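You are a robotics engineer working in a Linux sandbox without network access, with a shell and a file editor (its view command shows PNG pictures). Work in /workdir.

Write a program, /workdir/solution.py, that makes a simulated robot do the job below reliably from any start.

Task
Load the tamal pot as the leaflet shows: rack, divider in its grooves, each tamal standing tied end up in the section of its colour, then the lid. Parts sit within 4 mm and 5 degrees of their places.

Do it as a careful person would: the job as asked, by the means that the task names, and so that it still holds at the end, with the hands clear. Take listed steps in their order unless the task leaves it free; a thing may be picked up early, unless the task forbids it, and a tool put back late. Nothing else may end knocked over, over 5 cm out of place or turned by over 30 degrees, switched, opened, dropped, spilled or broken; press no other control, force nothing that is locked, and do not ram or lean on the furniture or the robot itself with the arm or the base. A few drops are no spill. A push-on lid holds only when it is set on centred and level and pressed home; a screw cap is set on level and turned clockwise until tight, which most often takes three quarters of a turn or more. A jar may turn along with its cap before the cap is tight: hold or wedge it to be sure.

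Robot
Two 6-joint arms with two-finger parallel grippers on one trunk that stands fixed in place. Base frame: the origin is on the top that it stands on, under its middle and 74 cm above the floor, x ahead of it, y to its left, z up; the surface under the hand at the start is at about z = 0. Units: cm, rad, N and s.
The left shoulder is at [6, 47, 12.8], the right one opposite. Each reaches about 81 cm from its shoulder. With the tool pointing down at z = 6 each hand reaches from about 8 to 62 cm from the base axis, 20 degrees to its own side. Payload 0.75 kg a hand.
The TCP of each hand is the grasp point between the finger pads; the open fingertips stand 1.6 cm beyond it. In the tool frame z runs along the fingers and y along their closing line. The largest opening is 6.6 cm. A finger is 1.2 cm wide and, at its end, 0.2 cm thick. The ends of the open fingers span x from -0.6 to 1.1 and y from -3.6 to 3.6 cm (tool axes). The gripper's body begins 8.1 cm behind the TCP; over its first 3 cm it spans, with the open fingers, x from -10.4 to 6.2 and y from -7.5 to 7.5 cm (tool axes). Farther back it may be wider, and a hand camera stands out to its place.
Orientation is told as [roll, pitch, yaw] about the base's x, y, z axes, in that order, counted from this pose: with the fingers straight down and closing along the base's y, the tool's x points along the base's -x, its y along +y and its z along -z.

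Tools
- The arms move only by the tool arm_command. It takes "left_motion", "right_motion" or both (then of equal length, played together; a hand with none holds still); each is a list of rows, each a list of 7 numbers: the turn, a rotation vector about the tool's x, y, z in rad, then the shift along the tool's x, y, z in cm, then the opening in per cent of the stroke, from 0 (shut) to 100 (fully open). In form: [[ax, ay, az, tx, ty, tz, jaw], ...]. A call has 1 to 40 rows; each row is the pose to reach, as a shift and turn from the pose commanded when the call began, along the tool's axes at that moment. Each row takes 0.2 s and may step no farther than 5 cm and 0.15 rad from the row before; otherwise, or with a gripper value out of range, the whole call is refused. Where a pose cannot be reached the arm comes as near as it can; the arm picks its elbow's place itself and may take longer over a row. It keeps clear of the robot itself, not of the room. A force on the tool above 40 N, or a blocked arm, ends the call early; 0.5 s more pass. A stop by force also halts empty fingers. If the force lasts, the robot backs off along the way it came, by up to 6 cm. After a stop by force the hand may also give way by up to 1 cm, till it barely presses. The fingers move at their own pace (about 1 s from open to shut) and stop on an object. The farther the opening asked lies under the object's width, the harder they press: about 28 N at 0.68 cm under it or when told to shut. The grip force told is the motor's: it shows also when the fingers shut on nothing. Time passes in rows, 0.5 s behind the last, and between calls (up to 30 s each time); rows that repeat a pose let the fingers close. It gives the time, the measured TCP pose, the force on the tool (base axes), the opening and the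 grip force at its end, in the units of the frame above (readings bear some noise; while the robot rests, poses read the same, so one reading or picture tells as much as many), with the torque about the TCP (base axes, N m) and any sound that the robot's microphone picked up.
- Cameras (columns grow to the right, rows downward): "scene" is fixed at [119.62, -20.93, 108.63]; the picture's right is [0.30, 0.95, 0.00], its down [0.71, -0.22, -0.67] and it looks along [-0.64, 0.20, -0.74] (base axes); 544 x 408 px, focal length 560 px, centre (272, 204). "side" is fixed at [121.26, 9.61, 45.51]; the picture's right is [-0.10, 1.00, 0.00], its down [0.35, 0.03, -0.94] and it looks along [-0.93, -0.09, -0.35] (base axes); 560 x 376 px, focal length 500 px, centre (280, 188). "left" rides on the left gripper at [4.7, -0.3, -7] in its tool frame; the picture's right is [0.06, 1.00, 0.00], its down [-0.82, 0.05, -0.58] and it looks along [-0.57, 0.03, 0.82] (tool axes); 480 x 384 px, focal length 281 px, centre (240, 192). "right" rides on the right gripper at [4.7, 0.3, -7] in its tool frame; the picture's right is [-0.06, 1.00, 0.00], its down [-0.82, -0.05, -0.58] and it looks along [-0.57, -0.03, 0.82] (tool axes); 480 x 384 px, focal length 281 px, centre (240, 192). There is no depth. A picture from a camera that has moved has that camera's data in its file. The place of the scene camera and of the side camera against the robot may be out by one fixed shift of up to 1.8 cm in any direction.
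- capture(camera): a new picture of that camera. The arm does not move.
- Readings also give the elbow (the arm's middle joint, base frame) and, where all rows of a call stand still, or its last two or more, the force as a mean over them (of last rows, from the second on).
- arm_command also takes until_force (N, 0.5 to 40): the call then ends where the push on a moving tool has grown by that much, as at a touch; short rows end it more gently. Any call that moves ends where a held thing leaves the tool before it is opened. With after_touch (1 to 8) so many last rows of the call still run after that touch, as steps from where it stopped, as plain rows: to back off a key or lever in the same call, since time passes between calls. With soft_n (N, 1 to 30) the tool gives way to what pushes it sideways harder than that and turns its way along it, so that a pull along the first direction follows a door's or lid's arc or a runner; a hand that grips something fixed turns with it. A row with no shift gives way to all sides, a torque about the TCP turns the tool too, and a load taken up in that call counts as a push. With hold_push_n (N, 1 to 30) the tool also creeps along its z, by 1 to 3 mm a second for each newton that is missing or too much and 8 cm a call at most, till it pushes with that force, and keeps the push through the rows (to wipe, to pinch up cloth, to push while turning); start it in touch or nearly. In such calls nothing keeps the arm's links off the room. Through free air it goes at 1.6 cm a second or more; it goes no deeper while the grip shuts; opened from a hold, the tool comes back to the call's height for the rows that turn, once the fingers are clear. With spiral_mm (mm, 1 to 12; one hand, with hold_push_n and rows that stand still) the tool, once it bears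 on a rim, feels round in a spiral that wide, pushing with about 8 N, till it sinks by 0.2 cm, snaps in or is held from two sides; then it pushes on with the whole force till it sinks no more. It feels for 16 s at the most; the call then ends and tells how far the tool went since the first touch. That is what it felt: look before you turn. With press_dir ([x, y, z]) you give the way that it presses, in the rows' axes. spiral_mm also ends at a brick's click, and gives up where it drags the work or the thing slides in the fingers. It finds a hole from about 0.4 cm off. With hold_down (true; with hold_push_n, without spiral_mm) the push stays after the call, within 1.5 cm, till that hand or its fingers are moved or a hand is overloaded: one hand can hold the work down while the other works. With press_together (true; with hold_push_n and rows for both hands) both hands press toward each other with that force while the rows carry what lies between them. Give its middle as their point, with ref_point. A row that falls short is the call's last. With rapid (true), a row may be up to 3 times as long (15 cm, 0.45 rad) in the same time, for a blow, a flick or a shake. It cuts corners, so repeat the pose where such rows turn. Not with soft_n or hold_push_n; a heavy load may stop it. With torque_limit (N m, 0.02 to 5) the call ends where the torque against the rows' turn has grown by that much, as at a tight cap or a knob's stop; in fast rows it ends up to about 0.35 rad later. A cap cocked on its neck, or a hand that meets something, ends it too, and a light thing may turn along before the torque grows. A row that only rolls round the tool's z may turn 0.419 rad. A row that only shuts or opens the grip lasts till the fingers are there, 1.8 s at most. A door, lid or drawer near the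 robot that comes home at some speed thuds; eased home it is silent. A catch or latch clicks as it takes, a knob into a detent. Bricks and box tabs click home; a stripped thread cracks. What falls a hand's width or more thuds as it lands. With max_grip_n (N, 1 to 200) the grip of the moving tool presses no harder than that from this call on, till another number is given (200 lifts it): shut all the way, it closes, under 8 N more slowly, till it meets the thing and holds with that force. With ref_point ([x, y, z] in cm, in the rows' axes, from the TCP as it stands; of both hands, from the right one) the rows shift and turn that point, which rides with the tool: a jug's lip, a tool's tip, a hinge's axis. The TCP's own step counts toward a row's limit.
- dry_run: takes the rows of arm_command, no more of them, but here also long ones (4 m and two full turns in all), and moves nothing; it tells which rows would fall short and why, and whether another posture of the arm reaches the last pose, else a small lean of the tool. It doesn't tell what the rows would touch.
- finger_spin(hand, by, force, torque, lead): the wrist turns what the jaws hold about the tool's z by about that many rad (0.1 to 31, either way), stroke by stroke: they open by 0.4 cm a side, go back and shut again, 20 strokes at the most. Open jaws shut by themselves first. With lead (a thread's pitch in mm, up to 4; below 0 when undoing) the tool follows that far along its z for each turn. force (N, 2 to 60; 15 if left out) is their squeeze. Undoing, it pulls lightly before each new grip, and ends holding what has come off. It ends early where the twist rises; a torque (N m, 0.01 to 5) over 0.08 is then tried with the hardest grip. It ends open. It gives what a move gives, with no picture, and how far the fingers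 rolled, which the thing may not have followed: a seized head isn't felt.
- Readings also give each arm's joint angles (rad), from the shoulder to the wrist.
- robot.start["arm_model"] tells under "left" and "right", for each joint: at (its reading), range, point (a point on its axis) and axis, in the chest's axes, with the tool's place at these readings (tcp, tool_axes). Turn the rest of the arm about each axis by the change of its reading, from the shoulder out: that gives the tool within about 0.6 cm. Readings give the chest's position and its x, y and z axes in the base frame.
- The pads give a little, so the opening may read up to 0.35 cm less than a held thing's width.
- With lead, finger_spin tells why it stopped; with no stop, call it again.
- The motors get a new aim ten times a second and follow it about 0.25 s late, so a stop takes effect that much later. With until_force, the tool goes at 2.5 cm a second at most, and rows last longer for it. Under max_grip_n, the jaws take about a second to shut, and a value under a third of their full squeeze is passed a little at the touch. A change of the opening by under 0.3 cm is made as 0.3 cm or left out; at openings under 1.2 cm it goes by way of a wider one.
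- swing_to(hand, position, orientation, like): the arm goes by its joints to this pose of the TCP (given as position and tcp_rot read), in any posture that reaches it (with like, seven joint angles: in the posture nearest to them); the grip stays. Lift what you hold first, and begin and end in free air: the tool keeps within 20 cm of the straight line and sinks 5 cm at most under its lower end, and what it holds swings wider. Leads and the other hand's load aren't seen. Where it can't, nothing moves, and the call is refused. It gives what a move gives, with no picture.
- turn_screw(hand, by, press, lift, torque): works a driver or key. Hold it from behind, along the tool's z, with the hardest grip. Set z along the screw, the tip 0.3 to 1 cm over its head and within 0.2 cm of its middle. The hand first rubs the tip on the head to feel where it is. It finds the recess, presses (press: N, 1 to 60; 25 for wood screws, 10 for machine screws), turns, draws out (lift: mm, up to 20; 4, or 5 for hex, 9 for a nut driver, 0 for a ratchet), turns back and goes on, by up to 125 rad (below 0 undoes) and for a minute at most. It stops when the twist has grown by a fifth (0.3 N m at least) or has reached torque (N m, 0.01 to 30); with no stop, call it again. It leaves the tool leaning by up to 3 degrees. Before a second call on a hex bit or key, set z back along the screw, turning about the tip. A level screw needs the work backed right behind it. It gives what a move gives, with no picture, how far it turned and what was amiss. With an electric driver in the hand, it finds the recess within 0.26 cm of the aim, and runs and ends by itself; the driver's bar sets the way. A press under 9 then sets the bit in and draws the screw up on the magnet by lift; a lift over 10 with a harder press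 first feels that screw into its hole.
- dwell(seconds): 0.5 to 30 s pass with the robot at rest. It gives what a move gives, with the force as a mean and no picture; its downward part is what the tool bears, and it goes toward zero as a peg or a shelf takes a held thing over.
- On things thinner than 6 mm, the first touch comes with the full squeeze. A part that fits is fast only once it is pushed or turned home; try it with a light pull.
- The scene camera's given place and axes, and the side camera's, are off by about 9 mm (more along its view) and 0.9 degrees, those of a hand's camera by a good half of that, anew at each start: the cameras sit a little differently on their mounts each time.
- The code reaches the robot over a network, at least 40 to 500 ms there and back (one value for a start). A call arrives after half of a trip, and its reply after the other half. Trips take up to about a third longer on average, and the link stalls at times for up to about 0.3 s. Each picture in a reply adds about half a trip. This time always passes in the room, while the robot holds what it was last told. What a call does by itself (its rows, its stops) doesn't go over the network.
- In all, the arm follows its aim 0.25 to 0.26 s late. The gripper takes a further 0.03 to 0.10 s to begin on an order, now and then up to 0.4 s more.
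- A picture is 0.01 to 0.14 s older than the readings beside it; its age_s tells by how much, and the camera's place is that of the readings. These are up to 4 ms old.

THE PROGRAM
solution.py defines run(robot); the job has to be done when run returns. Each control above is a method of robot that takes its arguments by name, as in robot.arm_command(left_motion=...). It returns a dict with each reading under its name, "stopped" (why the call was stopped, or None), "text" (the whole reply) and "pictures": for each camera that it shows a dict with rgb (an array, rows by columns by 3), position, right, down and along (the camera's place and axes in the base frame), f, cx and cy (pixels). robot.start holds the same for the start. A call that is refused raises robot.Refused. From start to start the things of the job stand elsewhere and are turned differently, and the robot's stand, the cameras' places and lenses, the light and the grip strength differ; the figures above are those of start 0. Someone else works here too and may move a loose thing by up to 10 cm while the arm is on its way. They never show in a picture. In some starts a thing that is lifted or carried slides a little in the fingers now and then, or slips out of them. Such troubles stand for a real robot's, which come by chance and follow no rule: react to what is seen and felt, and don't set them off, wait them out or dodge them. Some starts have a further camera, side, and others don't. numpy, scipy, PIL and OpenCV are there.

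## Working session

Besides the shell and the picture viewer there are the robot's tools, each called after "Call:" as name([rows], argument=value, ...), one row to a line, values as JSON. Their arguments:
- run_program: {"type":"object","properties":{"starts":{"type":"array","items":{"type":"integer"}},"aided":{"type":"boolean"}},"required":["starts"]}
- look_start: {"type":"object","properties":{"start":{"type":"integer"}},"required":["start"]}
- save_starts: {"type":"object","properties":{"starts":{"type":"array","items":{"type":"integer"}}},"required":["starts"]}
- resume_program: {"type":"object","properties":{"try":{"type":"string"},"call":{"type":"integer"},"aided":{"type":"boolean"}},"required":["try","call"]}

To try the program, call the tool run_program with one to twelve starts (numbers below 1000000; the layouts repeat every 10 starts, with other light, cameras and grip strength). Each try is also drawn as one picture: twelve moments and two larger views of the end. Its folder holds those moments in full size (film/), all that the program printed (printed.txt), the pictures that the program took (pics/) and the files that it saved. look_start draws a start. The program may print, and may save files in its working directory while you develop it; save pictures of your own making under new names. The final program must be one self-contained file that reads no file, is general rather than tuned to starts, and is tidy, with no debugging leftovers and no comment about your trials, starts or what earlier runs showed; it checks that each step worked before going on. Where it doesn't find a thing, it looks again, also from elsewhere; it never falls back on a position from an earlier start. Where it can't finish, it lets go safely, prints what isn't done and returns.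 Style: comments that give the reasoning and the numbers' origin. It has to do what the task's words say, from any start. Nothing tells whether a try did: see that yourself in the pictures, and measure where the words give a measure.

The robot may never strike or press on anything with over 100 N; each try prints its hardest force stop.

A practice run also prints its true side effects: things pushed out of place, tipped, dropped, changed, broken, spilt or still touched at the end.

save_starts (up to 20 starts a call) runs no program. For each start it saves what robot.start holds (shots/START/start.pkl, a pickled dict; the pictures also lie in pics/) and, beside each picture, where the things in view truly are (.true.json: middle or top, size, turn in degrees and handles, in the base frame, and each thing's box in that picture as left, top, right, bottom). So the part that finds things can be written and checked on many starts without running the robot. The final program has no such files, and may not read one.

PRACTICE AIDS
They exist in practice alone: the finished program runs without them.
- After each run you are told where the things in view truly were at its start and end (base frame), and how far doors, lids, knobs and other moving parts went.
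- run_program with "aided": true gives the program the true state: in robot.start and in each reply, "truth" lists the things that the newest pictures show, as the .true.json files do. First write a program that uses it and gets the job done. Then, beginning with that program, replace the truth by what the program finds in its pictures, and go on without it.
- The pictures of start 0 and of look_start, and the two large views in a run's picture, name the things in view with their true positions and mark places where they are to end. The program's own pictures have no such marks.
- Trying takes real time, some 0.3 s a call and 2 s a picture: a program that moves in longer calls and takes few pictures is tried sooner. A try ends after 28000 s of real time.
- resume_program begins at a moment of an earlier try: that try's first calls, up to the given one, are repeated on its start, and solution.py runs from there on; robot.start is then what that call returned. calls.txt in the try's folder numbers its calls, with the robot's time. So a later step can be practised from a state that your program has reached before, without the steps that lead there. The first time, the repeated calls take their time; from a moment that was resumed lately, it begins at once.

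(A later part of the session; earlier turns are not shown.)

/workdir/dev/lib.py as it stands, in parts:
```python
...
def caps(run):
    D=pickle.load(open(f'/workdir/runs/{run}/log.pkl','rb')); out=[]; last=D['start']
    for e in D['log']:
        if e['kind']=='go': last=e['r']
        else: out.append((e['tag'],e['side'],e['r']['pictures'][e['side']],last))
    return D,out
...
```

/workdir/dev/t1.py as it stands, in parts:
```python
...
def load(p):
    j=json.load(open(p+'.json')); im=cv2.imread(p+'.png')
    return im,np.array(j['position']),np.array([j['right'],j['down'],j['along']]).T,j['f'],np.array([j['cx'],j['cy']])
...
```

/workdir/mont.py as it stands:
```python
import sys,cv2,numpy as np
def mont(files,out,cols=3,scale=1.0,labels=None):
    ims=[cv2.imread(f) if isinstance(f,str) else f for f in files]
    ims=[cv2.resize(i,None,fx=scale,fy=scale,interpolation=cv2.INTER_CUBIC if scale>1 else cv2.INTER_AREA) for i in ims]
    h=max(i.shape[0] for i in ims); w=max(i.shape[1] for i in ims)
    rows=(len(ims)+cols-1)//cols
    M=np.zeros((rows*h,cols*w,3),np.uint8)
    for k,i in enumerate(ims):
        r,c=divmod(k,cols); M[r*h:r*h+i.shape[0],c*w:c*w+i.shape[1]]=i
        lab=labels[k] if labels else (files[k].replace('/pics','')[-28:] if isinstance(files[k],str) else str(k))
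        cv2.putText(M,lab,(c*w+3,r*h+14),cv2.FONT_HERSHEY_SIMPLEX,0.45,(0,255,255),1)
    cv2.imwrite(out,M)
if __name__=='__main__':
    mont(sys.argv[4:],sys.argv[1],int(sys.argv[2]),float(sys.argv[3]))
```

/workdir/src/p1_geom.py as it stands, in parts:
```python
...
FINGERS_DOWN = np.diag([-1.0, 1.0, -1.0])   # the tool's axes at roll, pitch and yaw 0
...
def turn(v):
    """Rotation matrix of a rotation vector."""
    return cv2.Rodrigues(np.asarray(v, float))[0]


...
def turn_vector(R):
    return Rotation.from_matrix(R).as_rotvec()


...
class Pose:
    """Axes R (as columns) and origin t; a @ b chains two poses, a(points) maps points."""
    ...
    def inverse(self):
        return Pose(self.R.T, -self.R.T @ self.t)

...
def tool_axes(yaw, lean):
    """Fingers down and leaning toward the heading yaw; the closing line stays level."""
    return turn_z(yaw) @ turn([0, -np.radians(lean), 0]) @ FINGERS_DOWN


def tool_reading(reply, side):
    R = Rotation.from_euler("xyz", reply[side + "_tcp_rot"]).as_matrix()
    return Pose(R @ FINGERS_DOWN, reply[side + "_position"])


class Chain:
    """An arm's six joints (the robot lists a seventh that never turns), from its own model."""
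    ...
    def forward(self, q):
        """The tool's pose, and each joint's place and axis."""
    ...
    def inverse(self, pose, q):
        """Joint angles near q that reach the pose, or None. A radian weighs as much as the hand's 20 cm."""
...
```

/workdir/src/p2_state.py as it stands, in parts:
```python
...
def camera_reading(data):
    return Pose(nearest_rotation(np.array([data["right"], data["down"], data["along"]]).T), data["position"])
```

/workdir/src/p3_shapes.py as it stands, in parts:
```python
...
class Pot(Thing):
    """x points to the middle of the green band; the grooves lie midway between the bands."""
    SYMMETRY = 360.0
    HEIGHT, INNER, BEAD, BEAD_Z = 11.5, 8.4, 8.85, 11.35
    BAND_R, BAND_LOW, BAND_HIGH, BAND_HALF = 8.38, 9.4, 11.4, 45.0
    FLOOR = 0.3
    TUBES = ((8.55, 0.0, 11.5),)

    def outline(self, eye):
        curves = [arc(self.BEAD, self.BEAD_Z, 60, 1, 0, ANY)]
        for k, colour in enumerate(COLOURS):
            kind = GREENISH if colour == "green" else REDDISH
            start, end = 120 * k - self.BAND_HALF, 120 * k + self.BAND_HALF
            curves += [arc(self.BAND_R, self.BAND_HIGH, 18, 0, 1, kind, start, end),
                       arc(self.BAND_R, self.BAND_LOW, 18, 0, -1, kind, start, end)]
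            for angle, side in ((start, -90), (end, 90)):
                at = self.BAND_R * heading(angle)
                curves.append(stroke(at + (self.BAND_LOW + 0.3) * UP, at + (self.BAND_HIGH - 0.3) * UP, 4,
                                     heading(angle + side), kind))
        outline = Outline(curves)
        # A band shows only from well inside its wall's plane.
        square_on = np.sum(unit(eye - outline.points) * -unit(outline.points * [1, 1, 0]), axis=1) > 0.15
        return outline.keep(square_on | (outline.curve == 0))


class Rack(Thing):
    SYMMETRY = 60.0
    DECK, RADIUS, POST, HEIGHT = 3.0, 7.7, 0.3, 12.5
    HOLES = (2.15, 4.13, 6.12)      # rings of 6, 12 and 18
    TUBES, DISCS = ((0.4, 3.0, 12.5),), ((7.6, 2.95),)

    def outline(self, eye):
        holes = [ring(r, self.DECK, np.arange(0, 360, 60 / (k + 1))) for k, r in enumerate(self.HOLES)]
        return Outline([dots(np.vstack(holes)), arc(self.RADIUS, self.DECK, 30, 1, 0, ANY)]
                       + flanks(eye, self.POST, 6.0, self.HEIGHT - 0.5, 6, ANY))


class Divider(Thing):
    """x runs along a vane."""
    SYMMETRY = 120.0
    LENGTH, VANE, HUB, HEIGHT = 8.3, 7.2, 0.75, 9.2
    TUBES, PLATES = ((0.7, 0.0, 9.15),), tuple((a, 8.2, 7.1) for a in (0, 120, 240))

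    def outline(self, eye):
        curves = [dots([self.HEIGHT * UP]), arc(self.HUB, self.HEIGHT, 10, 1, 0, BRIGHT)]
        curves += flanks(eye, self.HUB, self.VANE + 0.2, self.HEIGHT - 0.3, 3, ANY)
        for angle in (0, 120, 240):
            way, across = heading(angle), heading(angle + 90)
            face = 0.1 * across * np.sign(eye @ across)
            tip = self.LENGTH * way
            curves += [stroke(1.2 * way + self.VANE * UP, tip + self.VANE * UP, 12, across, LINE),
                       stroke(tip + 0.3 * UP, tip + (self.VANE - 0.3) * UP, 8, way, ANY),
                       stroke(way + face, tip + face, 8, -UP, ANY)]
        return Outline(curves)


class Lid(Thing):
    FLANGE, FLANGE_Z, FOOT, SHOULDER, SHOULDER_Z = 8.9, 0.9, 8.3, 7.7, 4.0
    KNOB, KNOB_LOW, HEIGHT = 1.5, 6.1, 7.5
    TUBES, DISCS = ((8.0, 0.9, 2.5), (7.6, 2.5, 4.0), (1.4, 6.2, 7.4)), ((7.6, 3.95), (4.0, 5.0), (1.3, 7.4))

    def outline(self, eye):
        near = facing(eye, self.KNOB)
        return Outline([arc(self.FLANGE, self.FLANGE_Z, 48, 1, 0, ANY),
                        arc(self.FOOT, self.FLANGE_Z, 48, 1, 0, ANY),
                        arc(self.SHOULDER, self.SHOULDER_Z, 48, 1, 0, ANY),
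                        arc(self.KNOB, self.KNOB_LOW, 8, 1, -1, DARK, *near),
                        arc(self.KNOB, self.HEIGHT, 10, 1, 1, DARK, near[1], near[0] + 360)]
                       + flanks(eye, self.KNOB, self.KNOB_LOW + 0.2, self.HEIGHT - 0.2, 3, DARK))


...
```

```bash
cd /workdir/dev && cat > v3.py <<'E'
from lib import *
np.set_printoptions(precision=3)
D,C=caps('004_start4')
st=D['start']
ch={s:Chain(st,s) for s in('left','right')}
for e in D['log'][:75]:
    r=e['r']
    if e['kind']!='go':
        s=e['side']
        m=tool_reading(st,s).inverse()@camera_reading(st['pictures'][s])
        T=camera_reading(r['pictures'][s])@m.inverse()
        print('    cap',T.t,Rotation.from_matrix(T.R@FINGERS_DOWN).as_euler('xyz'), r['pictures'][s].get('age_s'))
        continue
    s=e['side']; q=np.array(r[s+'_joint angles'])[Chain.JOINTS]; T=ch[s].forward(q)[0]; M=tool_reading(r,s)
    print('%-6s'%e['tag'],r['left_position'],r['left_tcp_rot'],'|',q,M.t,r[s+'_tcp_rot'],(M.t-T.t)*10,turn_vector(M.R@T.R.T)*1000)
print(st['pictures']['left']['right'],st['pictures']['left']['position'])
E
python3 v3.py | cut -c1-230
```

```text
via    [37.82, 29.84, 24.72] [0.009, 0.019, -0.004] | [0.967 0.25  1.154 0.    1.749 0.63 ] [ 30.17 -11.98  25.44] [-0.005, 0.007, 0.335] [0.091 0.048 0.46 ] [ 2.058 -0.813 -0.889]
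rack0  [37.81, 29.84, 24.72] [0.009, 0.019, -0.004] | [0.681 0.15  1.422 0.005 1.578 0.164] [ 37.18 -21.56  21.56] [0.005, 0.007, 0.517] [0.057 0.609 0.052] [ 1.827 -0.466  1.071]
    cap [ 37.16  -21.55   21.564] [0.003 0.007 0.517] 0.03
rack1  [37.81, 29.84, 24.72] [0.009, 0.019, -0.004] | [0.682 0.18  1.487 0.005 1.461 0.162] [ 38.04 -20.84  18.42] [0.009, -0.014, 0.519] [-0.092  0.195  0.339] [1.845 0.373 0.708]
    cap [ 38.031 -20.841  18.412] [ 0.007 -0.013  0.519] 0.053
rack2  [37.81, 29.84, 24.72] [0.009, 0.021, -0.004] | [ 0.689  0.419  1.162 -0.016  1.82  -0.091] [ 39.02 -20.21  18.17] [0.007, 0.258, 0.777] [0.019 0.047 0.075] [ 0.339 -1.002 -0.821]
    cap [ 39.019 -20.207  18.189] [0.005 0.259 0.778] 0.042
rack3  [37.81, 29.84, 24.72] [0.009, 0.021, -0.004] | [ 0.733 -0.15   1.96  -0.056  1.077  0.229] [ 33.11 -23.95  16.93] [0.004, -0.26, 0.522] [ 0.033 -0.22  -0.024] [-0.767  0.278 -0.637]
    cap [ 33.136 -23.91   16.972] [ 0.003 -0.261  0.523] 0.04
rack4  [37.81, 29.85, 24.72] [0.009, 0.021, -0.004] | [0.682 0.169 1.513 0.007 1.456 0.155] [ 37.59 -21.17  18.09] [0.007, -0.003, 0.525] [0.005 0.115 0.313] [-0.592 -0.028 -0.078]
    cap [ 37.594 -21.121  18.11 ] [ 0.006 -0.005  0.527] 0.039
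rack5  [37.8, 29.85, 24.72] [0.009, 0.021, -0.004] | [0.763 0.188 1.417 0.005 1.536 0.759] [ 35.91 -18.29  20.15] [0.003, 0.002, 0.004] [0.161 0.039 0.005] [-1.084 -0.27   1.284]
    cap [ 35.886 -18.301  20.126] [0.003 0.003 0.004] 0.027
rack6  [37.8, 29.85, 24.72] [0.009, 0.021, -0.002] | [ 0.567  0.222  1.374  0.012  1.546 -1.004] [ 41.65 -24.02  20.01] [0.008, -0.01, 1.569] [ 0.223  0.134 -0.05 ] [-0.824  1.156 -0.536]
    cap [ 41.618 -23.964  20.028] [ 0.004 -0.01   1.569] 0.052
rack7  [37.8, 29.85, 24.72] [0.009, 0.021, -0.002] | [ 0.522  0.349  1.213  0.012  1.578 -1.751] [ 45.64 -23.93  19.19] [-0.002, -0.012, 2.272] [-0.049 -0.067 -0.48 ] [-1.489  1.023  0.01 ]
    cap [ 45.562 -23.862  19.206] [-0.004 -0.011  2.272] 0.04
rack9  [37.8, 29.85, 24.72] [0.009, 0.021, -0.002] | [ 0.565  0.246  1.361  0.007  1.543 -1.009] [ 42.14 -23.93  19.39] [0.011, -0.002, 1.572] [-0.071 -0.071  0.111] [-0.364  0.107 -0.646]
    cap [ 42.099 -23.885  19.394] [ 0.009 -0.002  1.573] 0.027
rack10 [37.8, 29.86, 24.73] [0.009, 0.021, -0.002] | [0.672 0.195 1.484 0.009 1.468 0.141] [ 38.26 -21.08  17.84] [0.009, 0.006, 0.529] [-0.068  0.332 -0.152] [0.606 0.569 0.041]
    cap [ 38.249 -21.076  17.861] [0.008 0.005 0.53 ] 0.022
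rack11 [37.8, 29.86, 24.73] [0.009, 0.021, -0.002] | [0.808 0.377 1.145 0.007 1.621 1.593] [ 38.07 -13.3   20.03] [0.0, 0.006, -0.785] [ 0.272 -0.049  0.475] [ 0.97  -1.301  0.754]
    cap [ 38.014 -13.331  20.036] [-0.     0.007 -0.785] 0.039
rack12 [37.8, 29.86, 24.73] [0.009, 0.021, -0.002] | [0.773 0.527 0.899 0.003 1.714 2.248] [ 41.68 -12.07  20.14] [-0.002, 0.004, -1.475] [-0.354  0.285  0.579] [1.322 1.41  0.674]
    cap [ 41.628 -12.101  20.122] [-0.001  0.006 -1.474] 0.027
rack13 [37.79, 29.86, 24.73] [0.009, 0.021, -0.002] | [0.684 0.195 1.489 0.007 1.461 0.159] [ 38.02 -20.75  17.7 ] [0.007, 0.005, 0.524] [ 0.229 -0.06  -0.056] [-0.164  1.443  0.886]
    cap [ 38.024 -20.709  17.715] [0.005 0.005 0.524] 0.04
step0  [37.79, 29.86, 24.73] [0.009, 0.021, -0.002] | [0.681 0.195 1.491 0.007 1.459 0.155] [ 38.09 -20.83  17.67] [0.007, 0.004, 0.524] [0.196 0.145 0.24 ] [ 0.309  0.592 -0.099]
step1  [37.79, 29.86, 24.73] [0.009, 0.021, -0.002] | [0.679 0.195 1.491 0.007 1.459 0.154] [ 38.11 -20.87  17.68] [0.007, 0.004, 0.524] [-0.127  0.387  0.34 ] [0.302 0.595 0.901]
step2  [37.79, 29.86, 24.73] [0.009, 0.021, -0.002] | [0.675 0.195 1.491 0.007 1.461 0.15 ] [ 38.17 -21.    17.67] [0.007, 0.005, 0.524] [-0.256  0.623  0.238] [ 1.022 -0.088  0.886]
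step3  [37.79, 29.86, 24.73] [0.009, 0.021, -0.002] | [0.67  0.195 1.473 0.009 1.468 0.145] [ 38.51 -20.98  18.15] [0.009, -0.004, 0.524] [-0.073  0.404 -0.336] [-1.185  0.51   1.041]
    cap [ 38.507 -20.997  18.154] [ 0.007 -0.004  0.524] 0.04
step4  [37.79, 29.86, 24.73] [0.009, 0.021, -0.002] | [0.67  0.195 1.473 0.009 1.468 0.145] [ 38.52 -20.98  18.15] [0.009, -0.004, 0.524] [ 0.027  0.404 -0.336] [-1.185  0.51   1.041]
step5  [37.79, 29.86, 24.73] [0.009, 0.021, -0.002] | [0.674 0.195 1.485 0.009 1.464 0.148] [ 38.29 -21.04  17.81] [0.007, 0.003, 0.524] [ 0.307 -0.265 -0.152] [-1.421 -0.712  0.084]
    cap [ 38.273 -21.008  17.808] [0.007 0.004 0.525] 0.029
step6  [37.79, 29.86, 24.73] [0.009, 0.021, -0.002] | [0.677 0.195 1.485 0.009 1.464 0.152] [ 38.18 -20.91  17.79] [0.007, 0.003, 0.524] [-0.012  0.068 -0.352] [-1.391 -0.733  1.084]
step7  [37.79, 29.86, 24.73] [0.009, 0.021, -0.002] | [0.682 0.195 1.485 0.009 1.463 0.157] [ 38.09 -20.76  17.82] [0.008, 0.002, 0.524] [ 0.241 -0.164 -0.051] [-0.617 -0.35   1.089]
    cap [ 38.069 -20.732  17.83 ] [0.007 0.002 0.524] 0.052
step8  [37.79, 29.86, 24.73] [0.009, 0.021, -0.002] | [0.682 0.194 1.494 0.009 1.459 0.157] [ 38.   -20.83  17.61] [0.007, 0.005, 0.524] [ 0.391 -0.011  0.115] [-0.458 -1.354  1.132]
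step9  [37.79, 29.86, 24.73] [0.009, 0.021, -0.002] | [0.682 0.194 1.494 0.009 1.463 0.157] [ 37.93 -20.87  17.64] [0.007, 0.009, 0.523] [0.312 0.092 0.409] [ 0.062 -0.997  0.1  ]
step10 [37.79, 29.86, 24.73] [0.009, 0.021, -0.002] | [0.681 0.192 1.491 0.009 1.477 0.157] [ 37.79 -21.03  17.81] [0.005, 0.018, 0.524] [0.356 0.189 0.363] [-0.505 -1.195  2.008]
    cap [ 37.744 -20.999  17.82 ] [0.005 0.017 0.524] 0.03
step11 [37.79, 29.86, 24.73] [0.009, 0.021, -0.002] | [0.681 0.192 1.491 0.009 1.461 0.157] [ 38.01 -20.82  17.82] [0.009, 0.002, 0.524] [0.071 0.28  0.495] [ 0.881 -0.626  2.105]
step12 [37.79, 29.86, 24.73] [0.009, 0.021, -0.002] | [0.681 0.19  1.504 0.009 1.447 0.157] [ 37.98 -20.87  17.45] [0.009, 0.0, 0.524] [ 0.045  0.005 -0.158] [-0.    -0.021  2.232]
    cap [ 37.987 -20.837  17.466] [0.007 0.    0.524] 0.043
step13 [37.79, 29.86, 24.73] [0.009, 0.021, -0.002] | [0.681 0.19  1.504 0.009 1.457 0.157] [ 37.85 -21.01  17.47] [0.007, 0.01, 0.524] [ 0.298 -0.139  0.034] [-0.433 -0.127  2.154]
       [37.79, 29.87, 24.73] [0.009, 0.021, -0.002] | [0.681 0.19  1.503 0.007 1.457 0.157] [ 37.87 -20.99  17.52] [0.005, 0.009, 0.523] [0.065 0.221 0.241] [-0.755  0.036  0.927]
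    cap [ 37.867 -20.981  17.529] [0.004 0.008 0.524] 0.029
       [37.79, 29.87, 24.73] [0.009, 0.021, -0.002] | [0.681 0.19  1.501 0.009 1.461 0.157] [ 37.81 -21.    17.58] [0.007, 0.01, 0.524] [-0.031  0.017  0.239] [ 0.194 -0.905  2.118]
    cap [ 37.815 -20.979  17.586] [0.006 0.011 0.523] 0.039
       [37.79, 29.87, 24.73] [0.009, 0.021, -0.002] | [0.681 0.188 1.501 0.007 1.457 0.155] [ 37.9  -20.97  17.64] [0.007, 0.007, 0.524] [0.073 0.184 0.025] [-0.562  2.413 -0.087]
    cap [ 37.887 -20.976  17.609] [0.005 0.006 0.523] 0.027
       [37.79, 29.87, 24.73] [0.009, 0.021, -0.004] | [0.681 0.188 1.499 0.009 1.459 0.157] [ 37.89 -20.96  17.68] [0.007, 0.005, 0.524] [ 0.168 -0.069 -0.174] [-1.088 -0.577  2.132]
    cap [ 37.876 -20.962  17.66 ] [0.006 0.006 0.523] 0.037
via    [37.79, 29.87, 24.73] [0.009, 0.021, -0.004] | [ 0.635  0.241  1.356 -0.038  1.381  0.281] [ 43.68 -20.18  20.05] [0.009, -0.169, 0.358] [0.518 0.348 0.251] [ 0.185 -0.522  1.771]
lid0   [37.79, 29.87, 24.73] [0.009, 0.021, -0.004] | [ 0.55   0.431  1.18  -0.042  1.279  0.213] [ 51.5  -20.01  16.99] [0.012, -0.255, 0.342] [-0.159  0.416 -0.381] [-0.425  0.353  0.636]
    cap [ 51.535 -20.003  17.019] [ 0.012 -0.255  0.342] 0.023
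lid1   [37.79, 29.87, 24.73] [0.009, 0.021, -0.004] | [ 0.534  0.475  1.241 -0.093  0.939  0.218] [ 56.72 -18.75  14.89] [0.012, -0.494, 0.349] [-0.144  0.063  0.67 ] [-0.995  0.243  0.642]
    cap [ 56.76  -18.758  14.903] [ 0.012 -0.494  0.348] 0.037
lid2   [37.79, 29.87, 24.73] [0.009, 0.021, -0.004] | [ 0.522  0.387  1.695 -0.175  0.298  0.229] [ 55.8  -19.57   9.31] [0.009, -0.768, 0.435] [ 0.277 -0.06   0.354] [-0.146 -0.059 -0.058]
    cap [ 55.825 -19.552   9.385] [ 0.009 -0.769  0.435] 0.026
via    [37.79, 29.87, 24.73] [0.009, 0.021, -0.004] | [ 0.539  0.44   1.169 -0.04   1.278  0.197] [ 52.06 -20.38  16.95] [0.01, -0.258, 0.345] [ 0.276 -0.041  0.109] [-0.748 -0.056 -1.313]
div0   [37.79, 29.87, 24.73] [0.009, 0.023, -0.004] | [ 0.738  0.44   1.072  0.084  1.386 -0.304] [ 44.02 -10.14  19.88] [0.007, -0.258, 1.035] [-0.292  0.388  0.323] [-0.984 -1.124  0.162]
    cap [ 44.03  -10.083  19.936] [ 0.006 -0.259  1.036] 0.043
via    [37.79, 29.87, 24.73] [0.009, 0.023, -0.004] | [ 0.846  0.248  1.236  0.04   1.492 -0.206] [ 36.14 -11.75  23.41] [0.005, -0.173, 1.052] [0.304 0.556 0.81 ] [ 1.342 -1.471  1.324]
pot0   [37.79, 29.87, 24.73] [0.009, 0.023, -0.004] | [ 1.11   0.23   1.244 -0.007  1.672 -0.028] [24.98 -9.07 23.52] [-0.005, 0.005, 1.136] [-0.012  0.108 -0.5  ] [-0.381  2.117 -0.203]
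    cap [24.959 -9.014 23.537] [-0.008  0.005  1.136] 0.029
pot1   [37.79, 29.87, 24.73] [0.009, 0.023, -0.004] | [ 1.115  0.326  1.244 -0.007  1.564 -0.017] [26.06 -6.26 19.29] [-0.007, -0.007, 1.133] [-0.495  0.404 -0.652] [-1.171  0.581  2.058]
    cap [26.063 -6.213 19.306] [-0.009 -0.007  1.134] 0.042
pot2   [37.79, 29.87, 24.73] [0.009, 0.023, -0.004] | [ 1.115  0.433  1.063 -0.005  1.817 -0.019] [25.67 -7.05 20.1 ] [-0.004, 0.169, 1.133] [-0.056  0.382  0.158] [ 0.583 -2.62   1.424]
    cap [25.658 -7.043 20.116] [-0.005  0.169  1.133] 0.042
pot3   [37.79, 29.87, 24.73] [0.009, 0.023, -0.004] | [ 1.213  0.365  1.182 -0.003  1.606  0.86 ] [22.15 -3.89 19.48] [-0.011, 0.003, 0.353] [-0.324  0.193  0.491] [ 0.081 -1.481  1.217]
    cap [22.137 -3.892 19.486] [-0.011  0.003  0.353] 0.039
pot4   [37.79, 29.87, 24.73] [0.009, 0.023, -0.004] | [ 1.037  0.37   1.154 -0.003  1.62  -0.883] [29.65 -7.14 20.06] [0.0, 0.004, 1.918] [0.371 0.204 0.223] [-1.007 -0.376 -0.749]
    cap [29.581 -7.074 20.065] [-0.004  0.003  1.919] 0.054
[-0.058  0.998  0.013] [33.21 29.42 31.71]
```

```bash
cd /workdir/dev && cat > v1.py <<'E'
from lib import *
D,C=caps('004_start4')
ims=[];labs=[]
for tag,side,data,last in C:
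    box={'tray0':(110,20,380,290),'tray1':(100,50,370,320),'tray2':(110,90,380,360),'tray3':(110,50,380,320)}.get(tag)
    if box:
        ims.append(data['rgb'][box[1]:box[3],box[0]:box[2],::-1].copy()); labs.append(tag)
mont(ims,'../tmp/m.png',2,3.2,labs)
E
python3 v1.py; ls ../tmp
```

```text
m.png
m2.png
```

View /workdir/tmp/m.png

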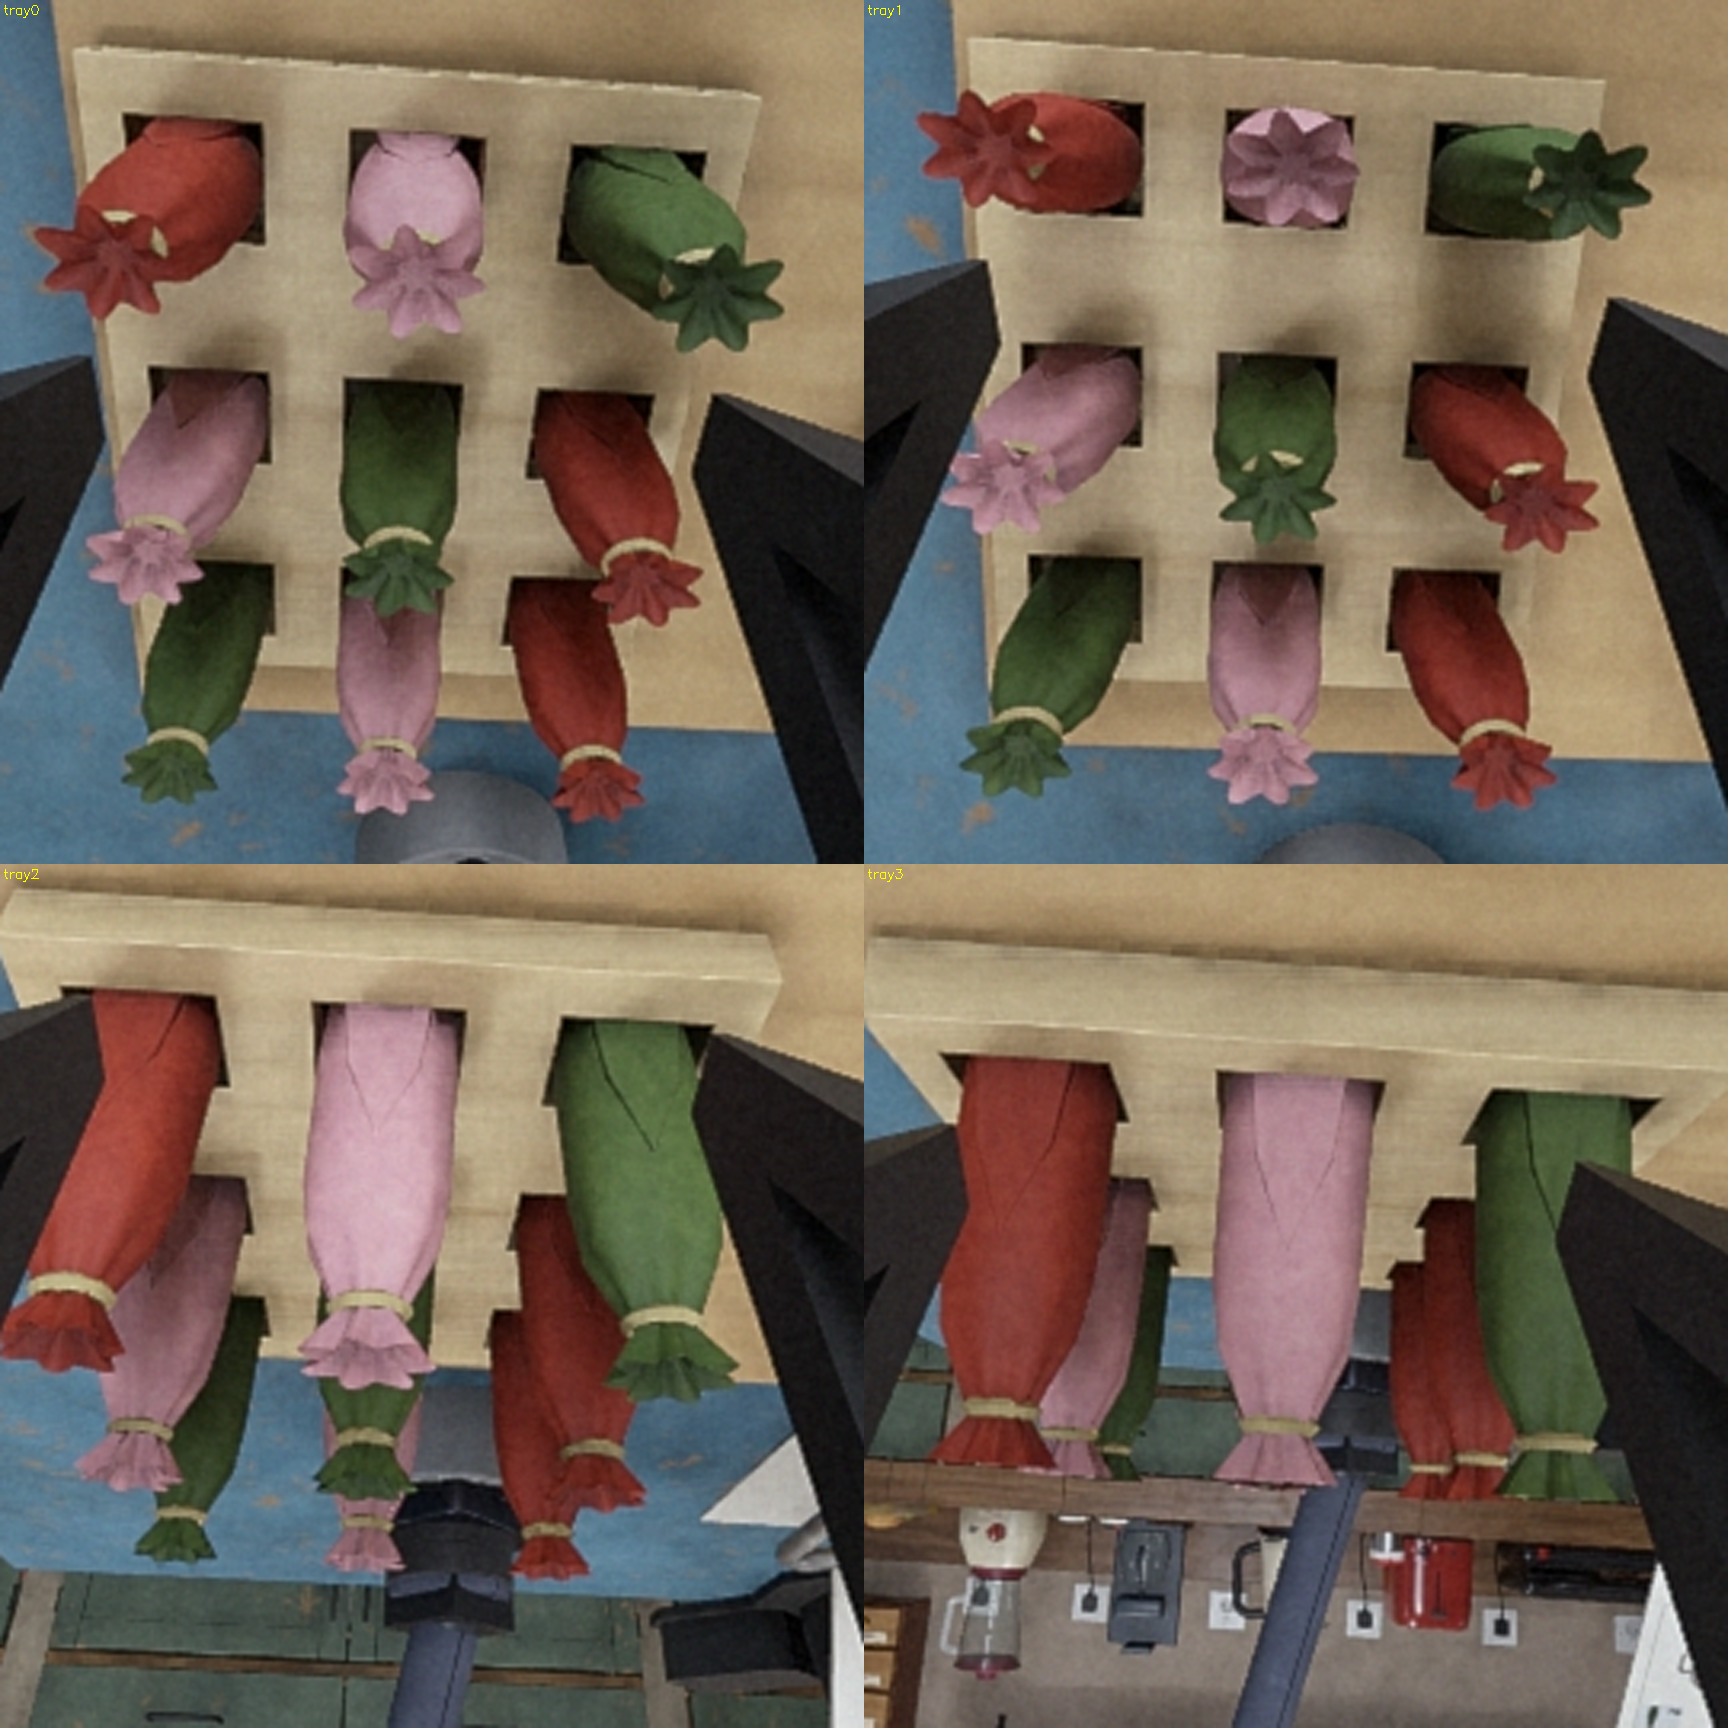

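```bash
cd /workdir && python3 - <<'E'
import re
p='src/p3_shapes.py'; s=open(p).read()
s=s.replace("""    HEIGHT, INNER, BEAD, BEAD_Z = 11.5, 8.4, 8.85, 11.35
    BAND_R, BAND_LOW, BAND_HIGH, BAND_HALF = 8.38, 9.4, 11.4, 45.0
    FLOOR = 0.3
    TUBES = ((8.55, 0.0, 11.5),)""","""    HEIGHT, BEAD, BEAD_Z, FLOOR, RIBS = 11.5, 8.93, 11.44, 0.3, 9.5
    BAND_R, BAND_LOW, BAND_HIGH, BAND_HALF = 8.49, 9.05, 11.29, 45.1
    TUBES = ((8.65, 0.0, 11.5),)""")
s=s.replace("""    DECK, RADIUS, POST, HEIGHT = 3.0, 7.7, 0.3, 12.5
    HOLES = (2.15, 4.13, 6.12)      # rings of 6, 12 and 18
    TUBES, DISCS = ((0.4, 3.0, 12.5),), ((7.6, 2.95),)""","""    DECK, RADIUS, POST, HEIGHT = 2.64, 7.78, 0.4, 12.5
    HOLES = (2.17, 4.19, 6.21)      # rings of 6, 12 and 18
    TUBES, DISCS = ((0.38, 2.6, 12.4),), ((7.6, 2.55),)""")
s=s.replace("""    LENGTH, VANE, HUB, HEIGHT = 8.3, 7.2, 0.75, 9.2
    TUBES, PLATES = ((0.7, 0.0, 9.15),), tuple((a, 8.2, 7.1) for a in (0, 120, 240))""","""    LENGTH, VANE, HUB, HEIGHT = 8.46, 7.4, 0.88, 9.2
    TUBES, PLATES = ((0.8, 0.0, 9.15),), tuple((a, 8.35, 7.3) for a in (0, 120, 240))""")
s=s.replace("""    FLANGE, FLANGE_Z, FOOT, SHOULDER, SHOULDER_Z = 8.9, 0.9, 8.3, 7.7, 4.0
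    KNOB, KNOB_LOW, HEIGHT = 1.5, 6.1, 7.5
    TUBES, DISCS = ((8.0, 0.9, 2.5), (7.6, 2.5, 4.0), (1.4, 6.2, 7.4)), ((7.6, 3.95), (4.0, 5.0), (1.3, 7.4))""","""    FLANGE, FLANGE_Z, FOOT, SHOULDER, SHOULDER_Z = 8.82, 1.17, 8.14, 7.61, 4.08
    KNOB, KNOB_LOW, HEIGHT = 1.48, 6.12, 7.42
    TUBES, DISCS = ((7.8, 1.2, 2.5), (7.5, 2.5, 4.0), (1.2, 6.2, 7.3)), ((7.5, 3.95), (4.0, 5.0), (1.2, 7.3))""")
open(p,'w').write(s)
E
cat > dev/wrap.py <<'E'


# ---- development wrapper: logs every call so that it can be replayed offline
import pickle as _pk, time as _tm, traceback as _tb
class _Logged:
    def __init__(s,robot): s._r=robot; s.start=robot.start; s.Refused=robot.Refused; s.log=[]
    def __getattr__(s,name):
        f=getattr(s._r,name)
        def call(**kw):
            try: r=f(**kw)
            except s.Refused as e:
                s.log.append((name,kw,'REFUSED '+str(e))); print('REFUSED',len(s.log),name,str(e)[:300]); raise
            s.log.append((name,kw,r))
            if r.get('stopped'): print('  STOP',len(s.log),r['stopped'])
            return r
        return call
_run=run
def run(robot):
    global ROBOT
    ROBOT=L=_Logged(robot); t=_tm.process_time()
    try: _run(L)
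    except Exception: _tb.print_exc(file=__import__('sys').stdout)
    finally:
        print('calls',len(L.log),'cpu %.0f'%(_tm.process_time()-t))
        _pk.dump(dict(start=dict(robot.start),log=[(n,k,r if isinstance(r,str) else dict(r)) for n,k,r in L.log]),open('log.pkl','wb'))
E
cat > dev/x1.py <<'E'

def run(robot):
    rng=np.random.default_rng(0)
    side='right'; ch=Chain(robot.start,side); S={}
    def read(r):
        S['q']=ch.inverse(tool_reading(r,side),np.array(r[side+'_joint angles'])[Chain.JOINTS]); S['r']=r
    read(robot.start)
    P=Pose(tool_axes(40,12),[36,-16,27])
    r=robot.swing_to(hand=side,position=P.t.tolist(),orientation=Rotation.from_matrix(P.R@FINGERS_DOWN).as_euler('xyz').tolist(),like=robot.start[side+'_joint angles'])
    print(r['text'][:300]); read(r); S['aim']=P
    out=[]
    def play(qs,tag):
        rows=[]
        for q in qs:
            st=S['aim'].inverse()@ch.forward(q)[0]; rows.append([*map(float,turn_vector(st.R)),*map(float,st.t),100])
        q0=S['q']; r=robot.arm_command(right_motion=rows); read(r); S['aim']=ch.forward(qs[-1])[0]
        out.append((tag,np.array(qs),q0,S['q'],r['t'],r['right_force']))
    b=np.array([4.5,10,9,3,3,4])/1000
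    for P in (Pose(tool_axes(50,15),[32,-8,24]),Pose(tool_axes(40,15),[42,-14,20])):
        c=ch.inverse(P,S['q']); play([S['q']+(c-S['q'])*k/8 for k in range(1,9)],'go')
        for hold in (1,3,6):
            for k in range(8):
                s=rng.choice([-1,1],6); d=rng.uniform(0,1,6)*b*1.0
                play([S['q']+s*(b+d)]*hold+[S['q']+s*d],'step%d'%hold)
        for n,rep in((6,1),(10,1),(5,2),(8,2)):
            for k in range(4):
                d=rng.normal(0,1,6)*b*0.7; s=rng.choice([-1,1],6)
                play([c+d+s*b*(-1)**i*(2.0 if rep==1 else 1.5)*(1-i/n) for i in range(n) for _ in range(rep)]+[c+d],'dither%d_%d'%(n,rep))
    import pickle; pickle.dump(out,open('out.pkl','wb'))
E
cat src/p1_geom.py dev/x1.py dev/wrap.py > solution.py
```

```text
(no output)
```

Call:
run_program(starts=[4], aided=true)

```text
start 4: the program ran to its end; ended at 43 s after 27 calls; force stops 0; side effects: ts pot is still touched; picture: runs/005_start4/film.png
truly, at the start (base frame, cm): steaming rack middle [42.8, -18.0, 7.5], turned 135.0 degrees; pot divider middle [50.2, 3.2, 5.8], turned -165.0 degrees; green tamal middle [13.4, 19.1, 6.4], turned 135.0 degrees; green tamal middle [22.6, 19.8, 6.4], turned 135.0 degrees; green tamal middle [4.2, 18.4, 6.4], turned 135.0 degrees; red tamal middle [14.1, 28.3, 6.4], turned 135.0 degrees; red tamal middle [12.7, 9.9, 6.4], turned 135.0 degrees; red tamal middle [17.7, 14.8, 6.4], turned 135.0 degrees; pink tamal middle [18.4, 24.0, 6.4], turned 135.0 degrees; pink tamal middle [9.2, 23.3, 6.4], turned 135.0 degrees; pink tamal middle [8.5, 14.1, 6.4], turned 135.0 degrees; domed lid middle [62.8, -16.8, 5.0], turned 135.0 degrees; tamal pot middle [27.9, -1.1, 7.0], turned 135.0 degrees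; tamal work board middle [36.4, -0.4, 1.5], turned 135.0 degrees; leaflet middle [24.4, -30.6, 13.3], turned 132.0 degrees
truly, at the end (base frame, cm): steaming rack middle [42.8, -18.0, 7.5], turned 135.0 degrees; pot divider middle [50.2, 3.2, 5.8], turned -165.0 degrees; green tamal middle [13.4, 19.1, 6.4], turned 135.0 degrees; green tamal middle [22.6, 19.8, 6.4], turned 135.0 degrees; green tamal middle [4.2, 18.4, 6.4], turned 135.0 degrees; red tamal middle [14.1, 28.3, 6.4], turned 135.0 degrees; red tamal middle [12.7, 9.9, 6.4], turned 135.0 degrees; red tamal middle [17.7, 14.8, 6.4], turned 135.0 degrees; pink tamal middle [18.4, 24.0, 6.4], turned 135.0 degrees; pink tamal middle [9.2, 23.3, 6.4], turned 135.0 degrees; pink tamal middle [8.5, 14.1, 6.4], turned 135.0 degrees; domed lid middle [62.8, -16.8, 5.0], turned 135.0 degrees; tamal pot middle [27.8, -1.4, 7.0], turned 135.0 degrees; tamal work board middle [36.4, -0.4, 1.5], turned 135.0 degrees; leaflet middle [24.4, -30.6, 13.3], turned 132.0 degrees
t: 1.6
left_position: [37.82, 29.83, 24.72]
left_tcp_rot: [0.009, 0.019, -0.004]
left_force: [-0.7, -0.1, 0.1]
left_ft_torque: [0.01, -0.09, -0.02]
left_finger_gap: 6.59
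left_gripper_force: 0.1
left_joint angles: [0.494, 0.023, 0.0, 1.478, 0.002, 1.662, 0.49]
left_elbow: [11.9, 43.79, 42.68]
right_p
REFUSED 27 arm_command row 1 steps farther than a row can; nothing moved
Traceback (most recent call last):
  File "solution.py", line 180, in run
    try: _run(L)
         ~~~~^^^
  File "solution.py", line 158, in run
    play([c+d+s*b*(-1)**i*(2.0 if rep==1 else 1.5)*(1-i/n) for i in range(n) for _ in range(rep)]+[c+d],'dither%d_%d'%(n,rep))
    ~~~~^^^^^^^^^^^^^^^^^^^^^^^^^^^^^^^^^^^^^^^^^^^^^^^^^^^^^^^^^^^^^^^^^^^^^^^^^^^^^^^^^^^^^^^^^^^^^^^^^^^^^^^^^^^^^^^^^^^^^^
  File "solution.py", line 146, in play
    q0=S['q']; r=robot.arm_command(right_motion=rows); read(r); S['aim']=ch.forward(qs[-1])[0]
                 ~~~~~~~~~~~~~~~~~^^^^^^^^^^^^^^^^^^^
  File "solution.py", line 169, in call
    try: r=f(**kw)
           ~^^^^^^
Refused: row 1 steps farther than a row can; nothing moved
calls 27 cpu 0
```

```bash
cd /workdir/dev && cat > v4.py <<'E'
from lib import *
D=pickle.load(open('../runs/005_start4/log.pkl','rb')); side='right'; ch=Chain(D['start'],side)
aim=Pose(tool_axes(40,12),[36,-16,27])
print(D['log'][0][2]['text'][-900:])
for n,k,r in D['log'][:-1]:
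    q=ch.inverse(tool_reading(r,side),np.array(r[side+'_joint angles'])[Chain.JOINTS])
    if n=='arm_command':
        row=k['right_motion'][-1]; a0=aim; aim=aim@Pose(turn(row[:3]),row[3:6]); row=k['right_motion'][0]; pk=ch.inverse(a0@Pose(turn(row[:3]),row[3:6]),q)
    else: pk=q0=q
    c=ch.inverse(aim,q)
    print(r['t'],r['right_position'],'dq',((q-q0)*1000).round(0),'aim-q',((c-q)*1000).round(0),'peak-q',((pk-q)*1000).round(0),r['right_force']); q0=q
E
python3 v4.py
```

```text
t: 1.6
left_position: [37.82, 29.83, 24.72]
left_tcp_rot: [0.009, 0.019, -0.004]
left_force: [-0.7, -0.1, 0.1]
left_ft_torque: [0.01, -0.09, -0.02]
left_finger_gap: 6.59
left_gripper_force: 0.1
left_joint angles: [0.494, 0.023, 0.0, 1.478, 0.002, 1.662, 0.49]
left_elbow: [11.9, 43.79, 42.68]
right_position: [35.99, -15.59, 25.78]
right_tcp_rot: [0.0, -0.176, 0.693]
right_force: [3.0, 1.8, 1.4]
right_ft_torque: [-0.04, 0.03, -0.03]
right_finger_gap: 6.59
right_gripper_force: 0.0
right_joint angles: [0.819, 0.145, 0.0, 1.3, -0.023, 1.524, 0.124]
right_elbow: [13.01, -39.59, 41.6]
chest position: [0.0, -0.01, 12.79]
chest axes: [[1.0, 0.0, 0.0], [0.0, 1.0, 0.0], [0.0, 0.0, 1.0]]
1.6 [35.99, -15.59, 25.78] dq [0. 0. 0. 0. 0. 0.] aim-q [ -6. -29.   1.  -2.  -6. -11.] peak-q [0. 0. 0. 0. 0. 0.] [3.0, 1.8, 1.4]
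4.0 [31.93, -8.28, 23.39] dq [ 177.   56.   14.  -14. -140.    1.] aim-q [  1.   1. -19.   3.   4.  -0.] peak-q [-155.  -49.  -15.   12.  123.   -1.] [-0.3, 0.1, 1.2]
5.1 [31.88, -8.37, 21.81] dq [ 2. 19. 20. -5. -4.  1.] aim-q [ -2. -11. -12.   3.   2.  -3.] peak-q [ 3. -1. -3. -0. -1. -7.] [0.0, -1.5, 0.6]
6.3 [31.78, -8.27, 21.35] dq [2. 9. 1. 1. 2. 0.] aim-q [ 1. -9. -7. -1.  0. -2.] peak-q [  6.   1. -16.   2.   3.  -6.] [0.9, -0.3, 1.1]
7.4 [31.86, -8.23, 21.17] dq [ 0.  2.  3. -3. -6. -1.] aim-q [-1. -9. -9.  1.  5. -3.] peak-q [ -5. -19. -18.  -2.   2.  -7.] [0.4, 1.5, 0.5]
8.6 [31.75, -8.18, 20.28] dq [ 2. 17.  3.  1.  5.  4.] aim-q [  1. -13.  -4.   1.  -3.  -3.] peak-q [  6.  -3. -13.   4.   0.   1.] [-0.3, -1.4, -0.9]
9.8 [31.65, -8.27, 20.04] dq [-0.  0.  7.  3. -0.  1.] aim-q [-1. -6. -4. -1. -1.  0.] peak-q [ -6. -16.   5.   2.  -4.   4.] [0.3, 1.2, 1.1]
10.9 [31.68, -8.21, 19.26] dq [ 1. 17. -0. -1.  3.  4.] aim-q [-1. -9. -7.  0. -0. -4.] peak-q [ -6.   1. -16.  -3.   3.   0.] [0.5, -0.4, 0.5]
12.3 [31.57, -8.36, 18.65] dq [ 1.  7.  9. -2.  1. -2.] aim-q [ 3. -9. -9.  0. -1.  1.] peak-q [  7. -19.   0.  -3.   2.  -3.] [-0.3, -1.0, -0.8]
13.4 [31.53, -8.4, 17.47] dq [ 1. 25.  0. -1.  9.  1.] aim-q [  0. -16.   3.   0.  -7.   3.] peak-q [ 5. -6. 12. -3. -4.  7.] [0.1, -0.4, 0.8]
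15.0 [31.67, -8.32, 17.45] dq [-2.  7. -9.  0.  5. -2.] aim-q [ -0. -13.   0.   2.  -6.  -1.] peak-q [ -5. -23.  -9.   5.  -9.  -5.] [-1.4, -2.3, -0.1]
16.5 [31.69, -8.24, 17.56] dq [ 1.  1. -5. -1.  3.  8.] aim-q [-3. -9. -1.  4. -3. -5.] peak-q [ -7. -19. -10.   7.  -6.  -1.] [0.4, -0.1, 0.0]
18.1 [31.35, -8.63, 15.79] dq [ 2. 23. 22. -2.  5. -8.] aim-q [  1. -13. -13.   2.  -2.   4.] peak-q [ 6. -4. -4.  5.  1.  0.] [0.0, 0.2, 0.1]
19.6 [31.63, -8.71, 14.77] dq [-4. 21.  2. -6. -4. -1.] aim-q [  0. -12.  -4.   4.   3.  -2.] peak-q [ -4.  -2. -13.   1.  -0.  -6.] [1.7, 1.1, 0.5]
21.2 [31.38, -8.93, 14.36] dq [-0.  0. 13.  5.  0.  3.] aim-q [  0.  -8. -13.  -2.  -2.   1.] peak-q [  5. -18.  -4.   1.  -5.   5.] [-1.2, -1.9, -1.0]
22.7 [31.34, -8.93, 14.24] dq [-0. -0.  4.  2. -4.  1.] aim-q [ -1.  -4. -13.  -0.   5.  -2.] peak-q [ -6. -14. -22.   3.   8.  -6.] [0.6, 2.2, 0.6]
24.3 [31.43, -8.91, 13.38] dq [-1. 21. -3. -2.  2. -1.] aim-q [ -1. -15.  -2.  -1.  -3.  -1.] peak-q [ -5.  -5. -11.  -4.  -6.  -5.] [-0.2, 0.2, 0.0]
25.9 [31.51, -9.08, 13.26] dq [-6.  1.  3.  5.  1.  2.] aim-q [ 1. -4. -8. -3.  2. -1.] peak-q [ -3. -14. -17.   0.   5.   3.] [-0.2, -0.4, 0.4]
28.0 [31.43, -9.01, 13.21] dq [ 2.  1.  0. -0. -1.  0.] aim-q [ 1. -5. -8.  0.  2. -1.] peak-q [  6. -15. -17.   3.   5.  -5.] [0.7, 0.4, 2.0]
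30.2 [31.43, -9.74, 11.95] dq [-8. 15. 21. -2.  3.  1.] aim-q [  4. -13. -13.   2.  -2.   1.] peak-q [-1. -3. -4. -1.  1.  5.] [0.0, -0.7, -1.2]
32.3 [31.4, -9.75, 11.94] dq [-1.  0. -0.  2.  2.  1.] aim-q [-1. -3. -7.  0. -0.  0.] peak-q [ -5. -13. -16.   3.   3.   4.] [-0.3, -1.5, 0.9]
34.5 [31.21, -10.12, 10.4] dq [ 1. 24. 16. -4. -3. -3.] aim-q [  3. -16. -10.   2.  -0.   0.] peak-q [ 7. -6. -1. -1. -3. -4.] [0.0, -0.7, 1.0]
36.6 [30.81, -10.72, 8.83] dq [ 1. 20. 26. -2. -3. -5.] aim-q [  2. -13. -24.   1.   6.   3.] peak-q [  6.  -3. -15.  -2.   9.  -1.] [-0.6, 0.3, -0.5]
38.8 [30.48, -11.21, 7.62] dq [ 1. 15. 22. -3. -6.  5.] aim-q [  1. -14. -13.   1.   6.  -1.] peak-q [ 5. -4. -4. -2.  9.  3.] [1.2, 2.3, 0.8]
40.9 [30.16, -11.43, 6.58] dq [-0. 18. 11.  8. -3. -4.] aim-q [  1. -11.  -9.  -6.   5.   0.] peak-q [ 6. -1.  0. -3.  8. -4.] [0.0, 3.7, 1.8]
43.1 [30.16, -11.5, 6.46] dq [-0.  1.  2. -1. -1.  8.] aim-q [-0. -5. -2. -1.  1. -6.] peak-q [ -5. -15.   7.  -4.   4.  -2.] [1.2, 2.3, 3.0]
```

```bash
cd /workdir && python3 - <<'E'
s=open('dev/x1.py').read()
s=s.replace("""                play([S['q']+s*(b+d)]*hold+[S['q']+s*d],'step%d'%hold)""","""                play([c+s*(b+d)]*hold+[c+s*d],'step%d'%hold)""").replace("d=rng.uniform(0,1,6)*b*1.0","d=rng.uniform(0,1,6)*b*0.7").replace("b=np.array([4.5,10,9,3,3,4])","b=np.array([5.5,10,8,3,3.5,5])")
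open('dev/x1.py','w').write(s)
E
cat src/p1_geom.py dev/x1.py dev/wrap.py > solution.py
```

```text
(no output)
```

Call:
run_program(starts=[5], aided=true)

```text
start 5: the program ran to its end; ended at 178 s after 83 calls; force stops 0; side effects: none; picture: runs/006_start5/film.png
truly, at the start (base frame, cm): steaming rack middle [42.8, -18.0, 7.5], turned 135.0 degrees; pot divider middle [50.2, 3.2, 5.8], turned -165.0 degrees; green tamal middle [13.4, 19.1, 6.4], turned 135.0 degrees; green tamal middle [22.6, 19.8, 6.4], turned 135.0 degrees; green tamal middle [4.2, 18.4, 6.4], turned 135.0 degrees; red tamal middle [14.1, 28.3, 6.4], turned 135.0 degrees; red tamal middle [12.7, 9.9, 6.4], turned 135.0 degrees; red tamal middle [17.7, 14.8, 6.4], turned 135.0 degrees; pink tamal middle [18.4, 24.0, 6.4], turned 135.0 degrees; pink tamal middle [9.2, 23.3, 6.4], turned 135.0 degrees; pink tamal middle [8.5, 14.1, 6.4], turned 135.0 degrees; domed lid middle [62.8, -16.8, 5.0], turned 135.0 degrees; tamal pot middle [27.9, -1.1, 7.0], turned 135.0 degrees; tamal work board middle [36.4, -0.4, 1.5], turned 135.0 degrees; leaflet middle [21.4, -27.7, 13.3], turned 140.0 degrees
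truly, at the end (base frame, cm): steaming rack middle [42.8, -18.0, 7.5], turned 135.0 degrees; pot divider middle [50.2, 3.2, 5.8], turned -165.0 degrees; green tamal middle [13.4, 19.1, 6.4], turned 135.0 degrees; green tamal middle [22.6, 19.8, 6.4], turned 135.0 degrees; green tamal middle [4.2, 18.4, 6.4], turned 135.0 degrees; red tamal middle [14.1, 28.3, 6.4], turned 135.0 degrees; red tamal middle [12.7, 9.9, 6.4], turned 135.0 degrees; red tamal middle [17.7, 14.8, 6.4], turned 135.0 degrees; pink tamal middle [18.4, 24.0, 6.4], turned 135.0 degrees; pink tamal middle [9.2, 23.3, 6.4], turned 135.0 degrees; pink tamal middle [8.5, 14.1, 6.4], turned 135.0 degrees; domed lid middle [62.8, -16.8, 5.0], turned 135.0 degrees; tamal pot middle [27.9, -1.1, 7.0], turned 135.0 degrees; tamal work board middle [36.4, -0.4, 1.5], turned 135.0 degrees; leaflet middle [21.4, -27.7, 13.3], turned 140.0 degrees
t: 1.6
left_position: [40.58, 37.78, 24.8]
left_tcp_rot: [0.007, 0.021, -0.002]
left_force: [-0.7, 1.0, -0.6]
left_ft_torque: [-0.04, -0.02, -0.01]
left_finger_gap: 6.6
left_gripper_force: 0.0
left_joint angles: [0.262, 0.012, 0.0, 1.491, 0.0, 1.662, 0.258]
left_elbow: [12.09, 45.41, 42.69]
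right_po
calls 83 cpu 0
```

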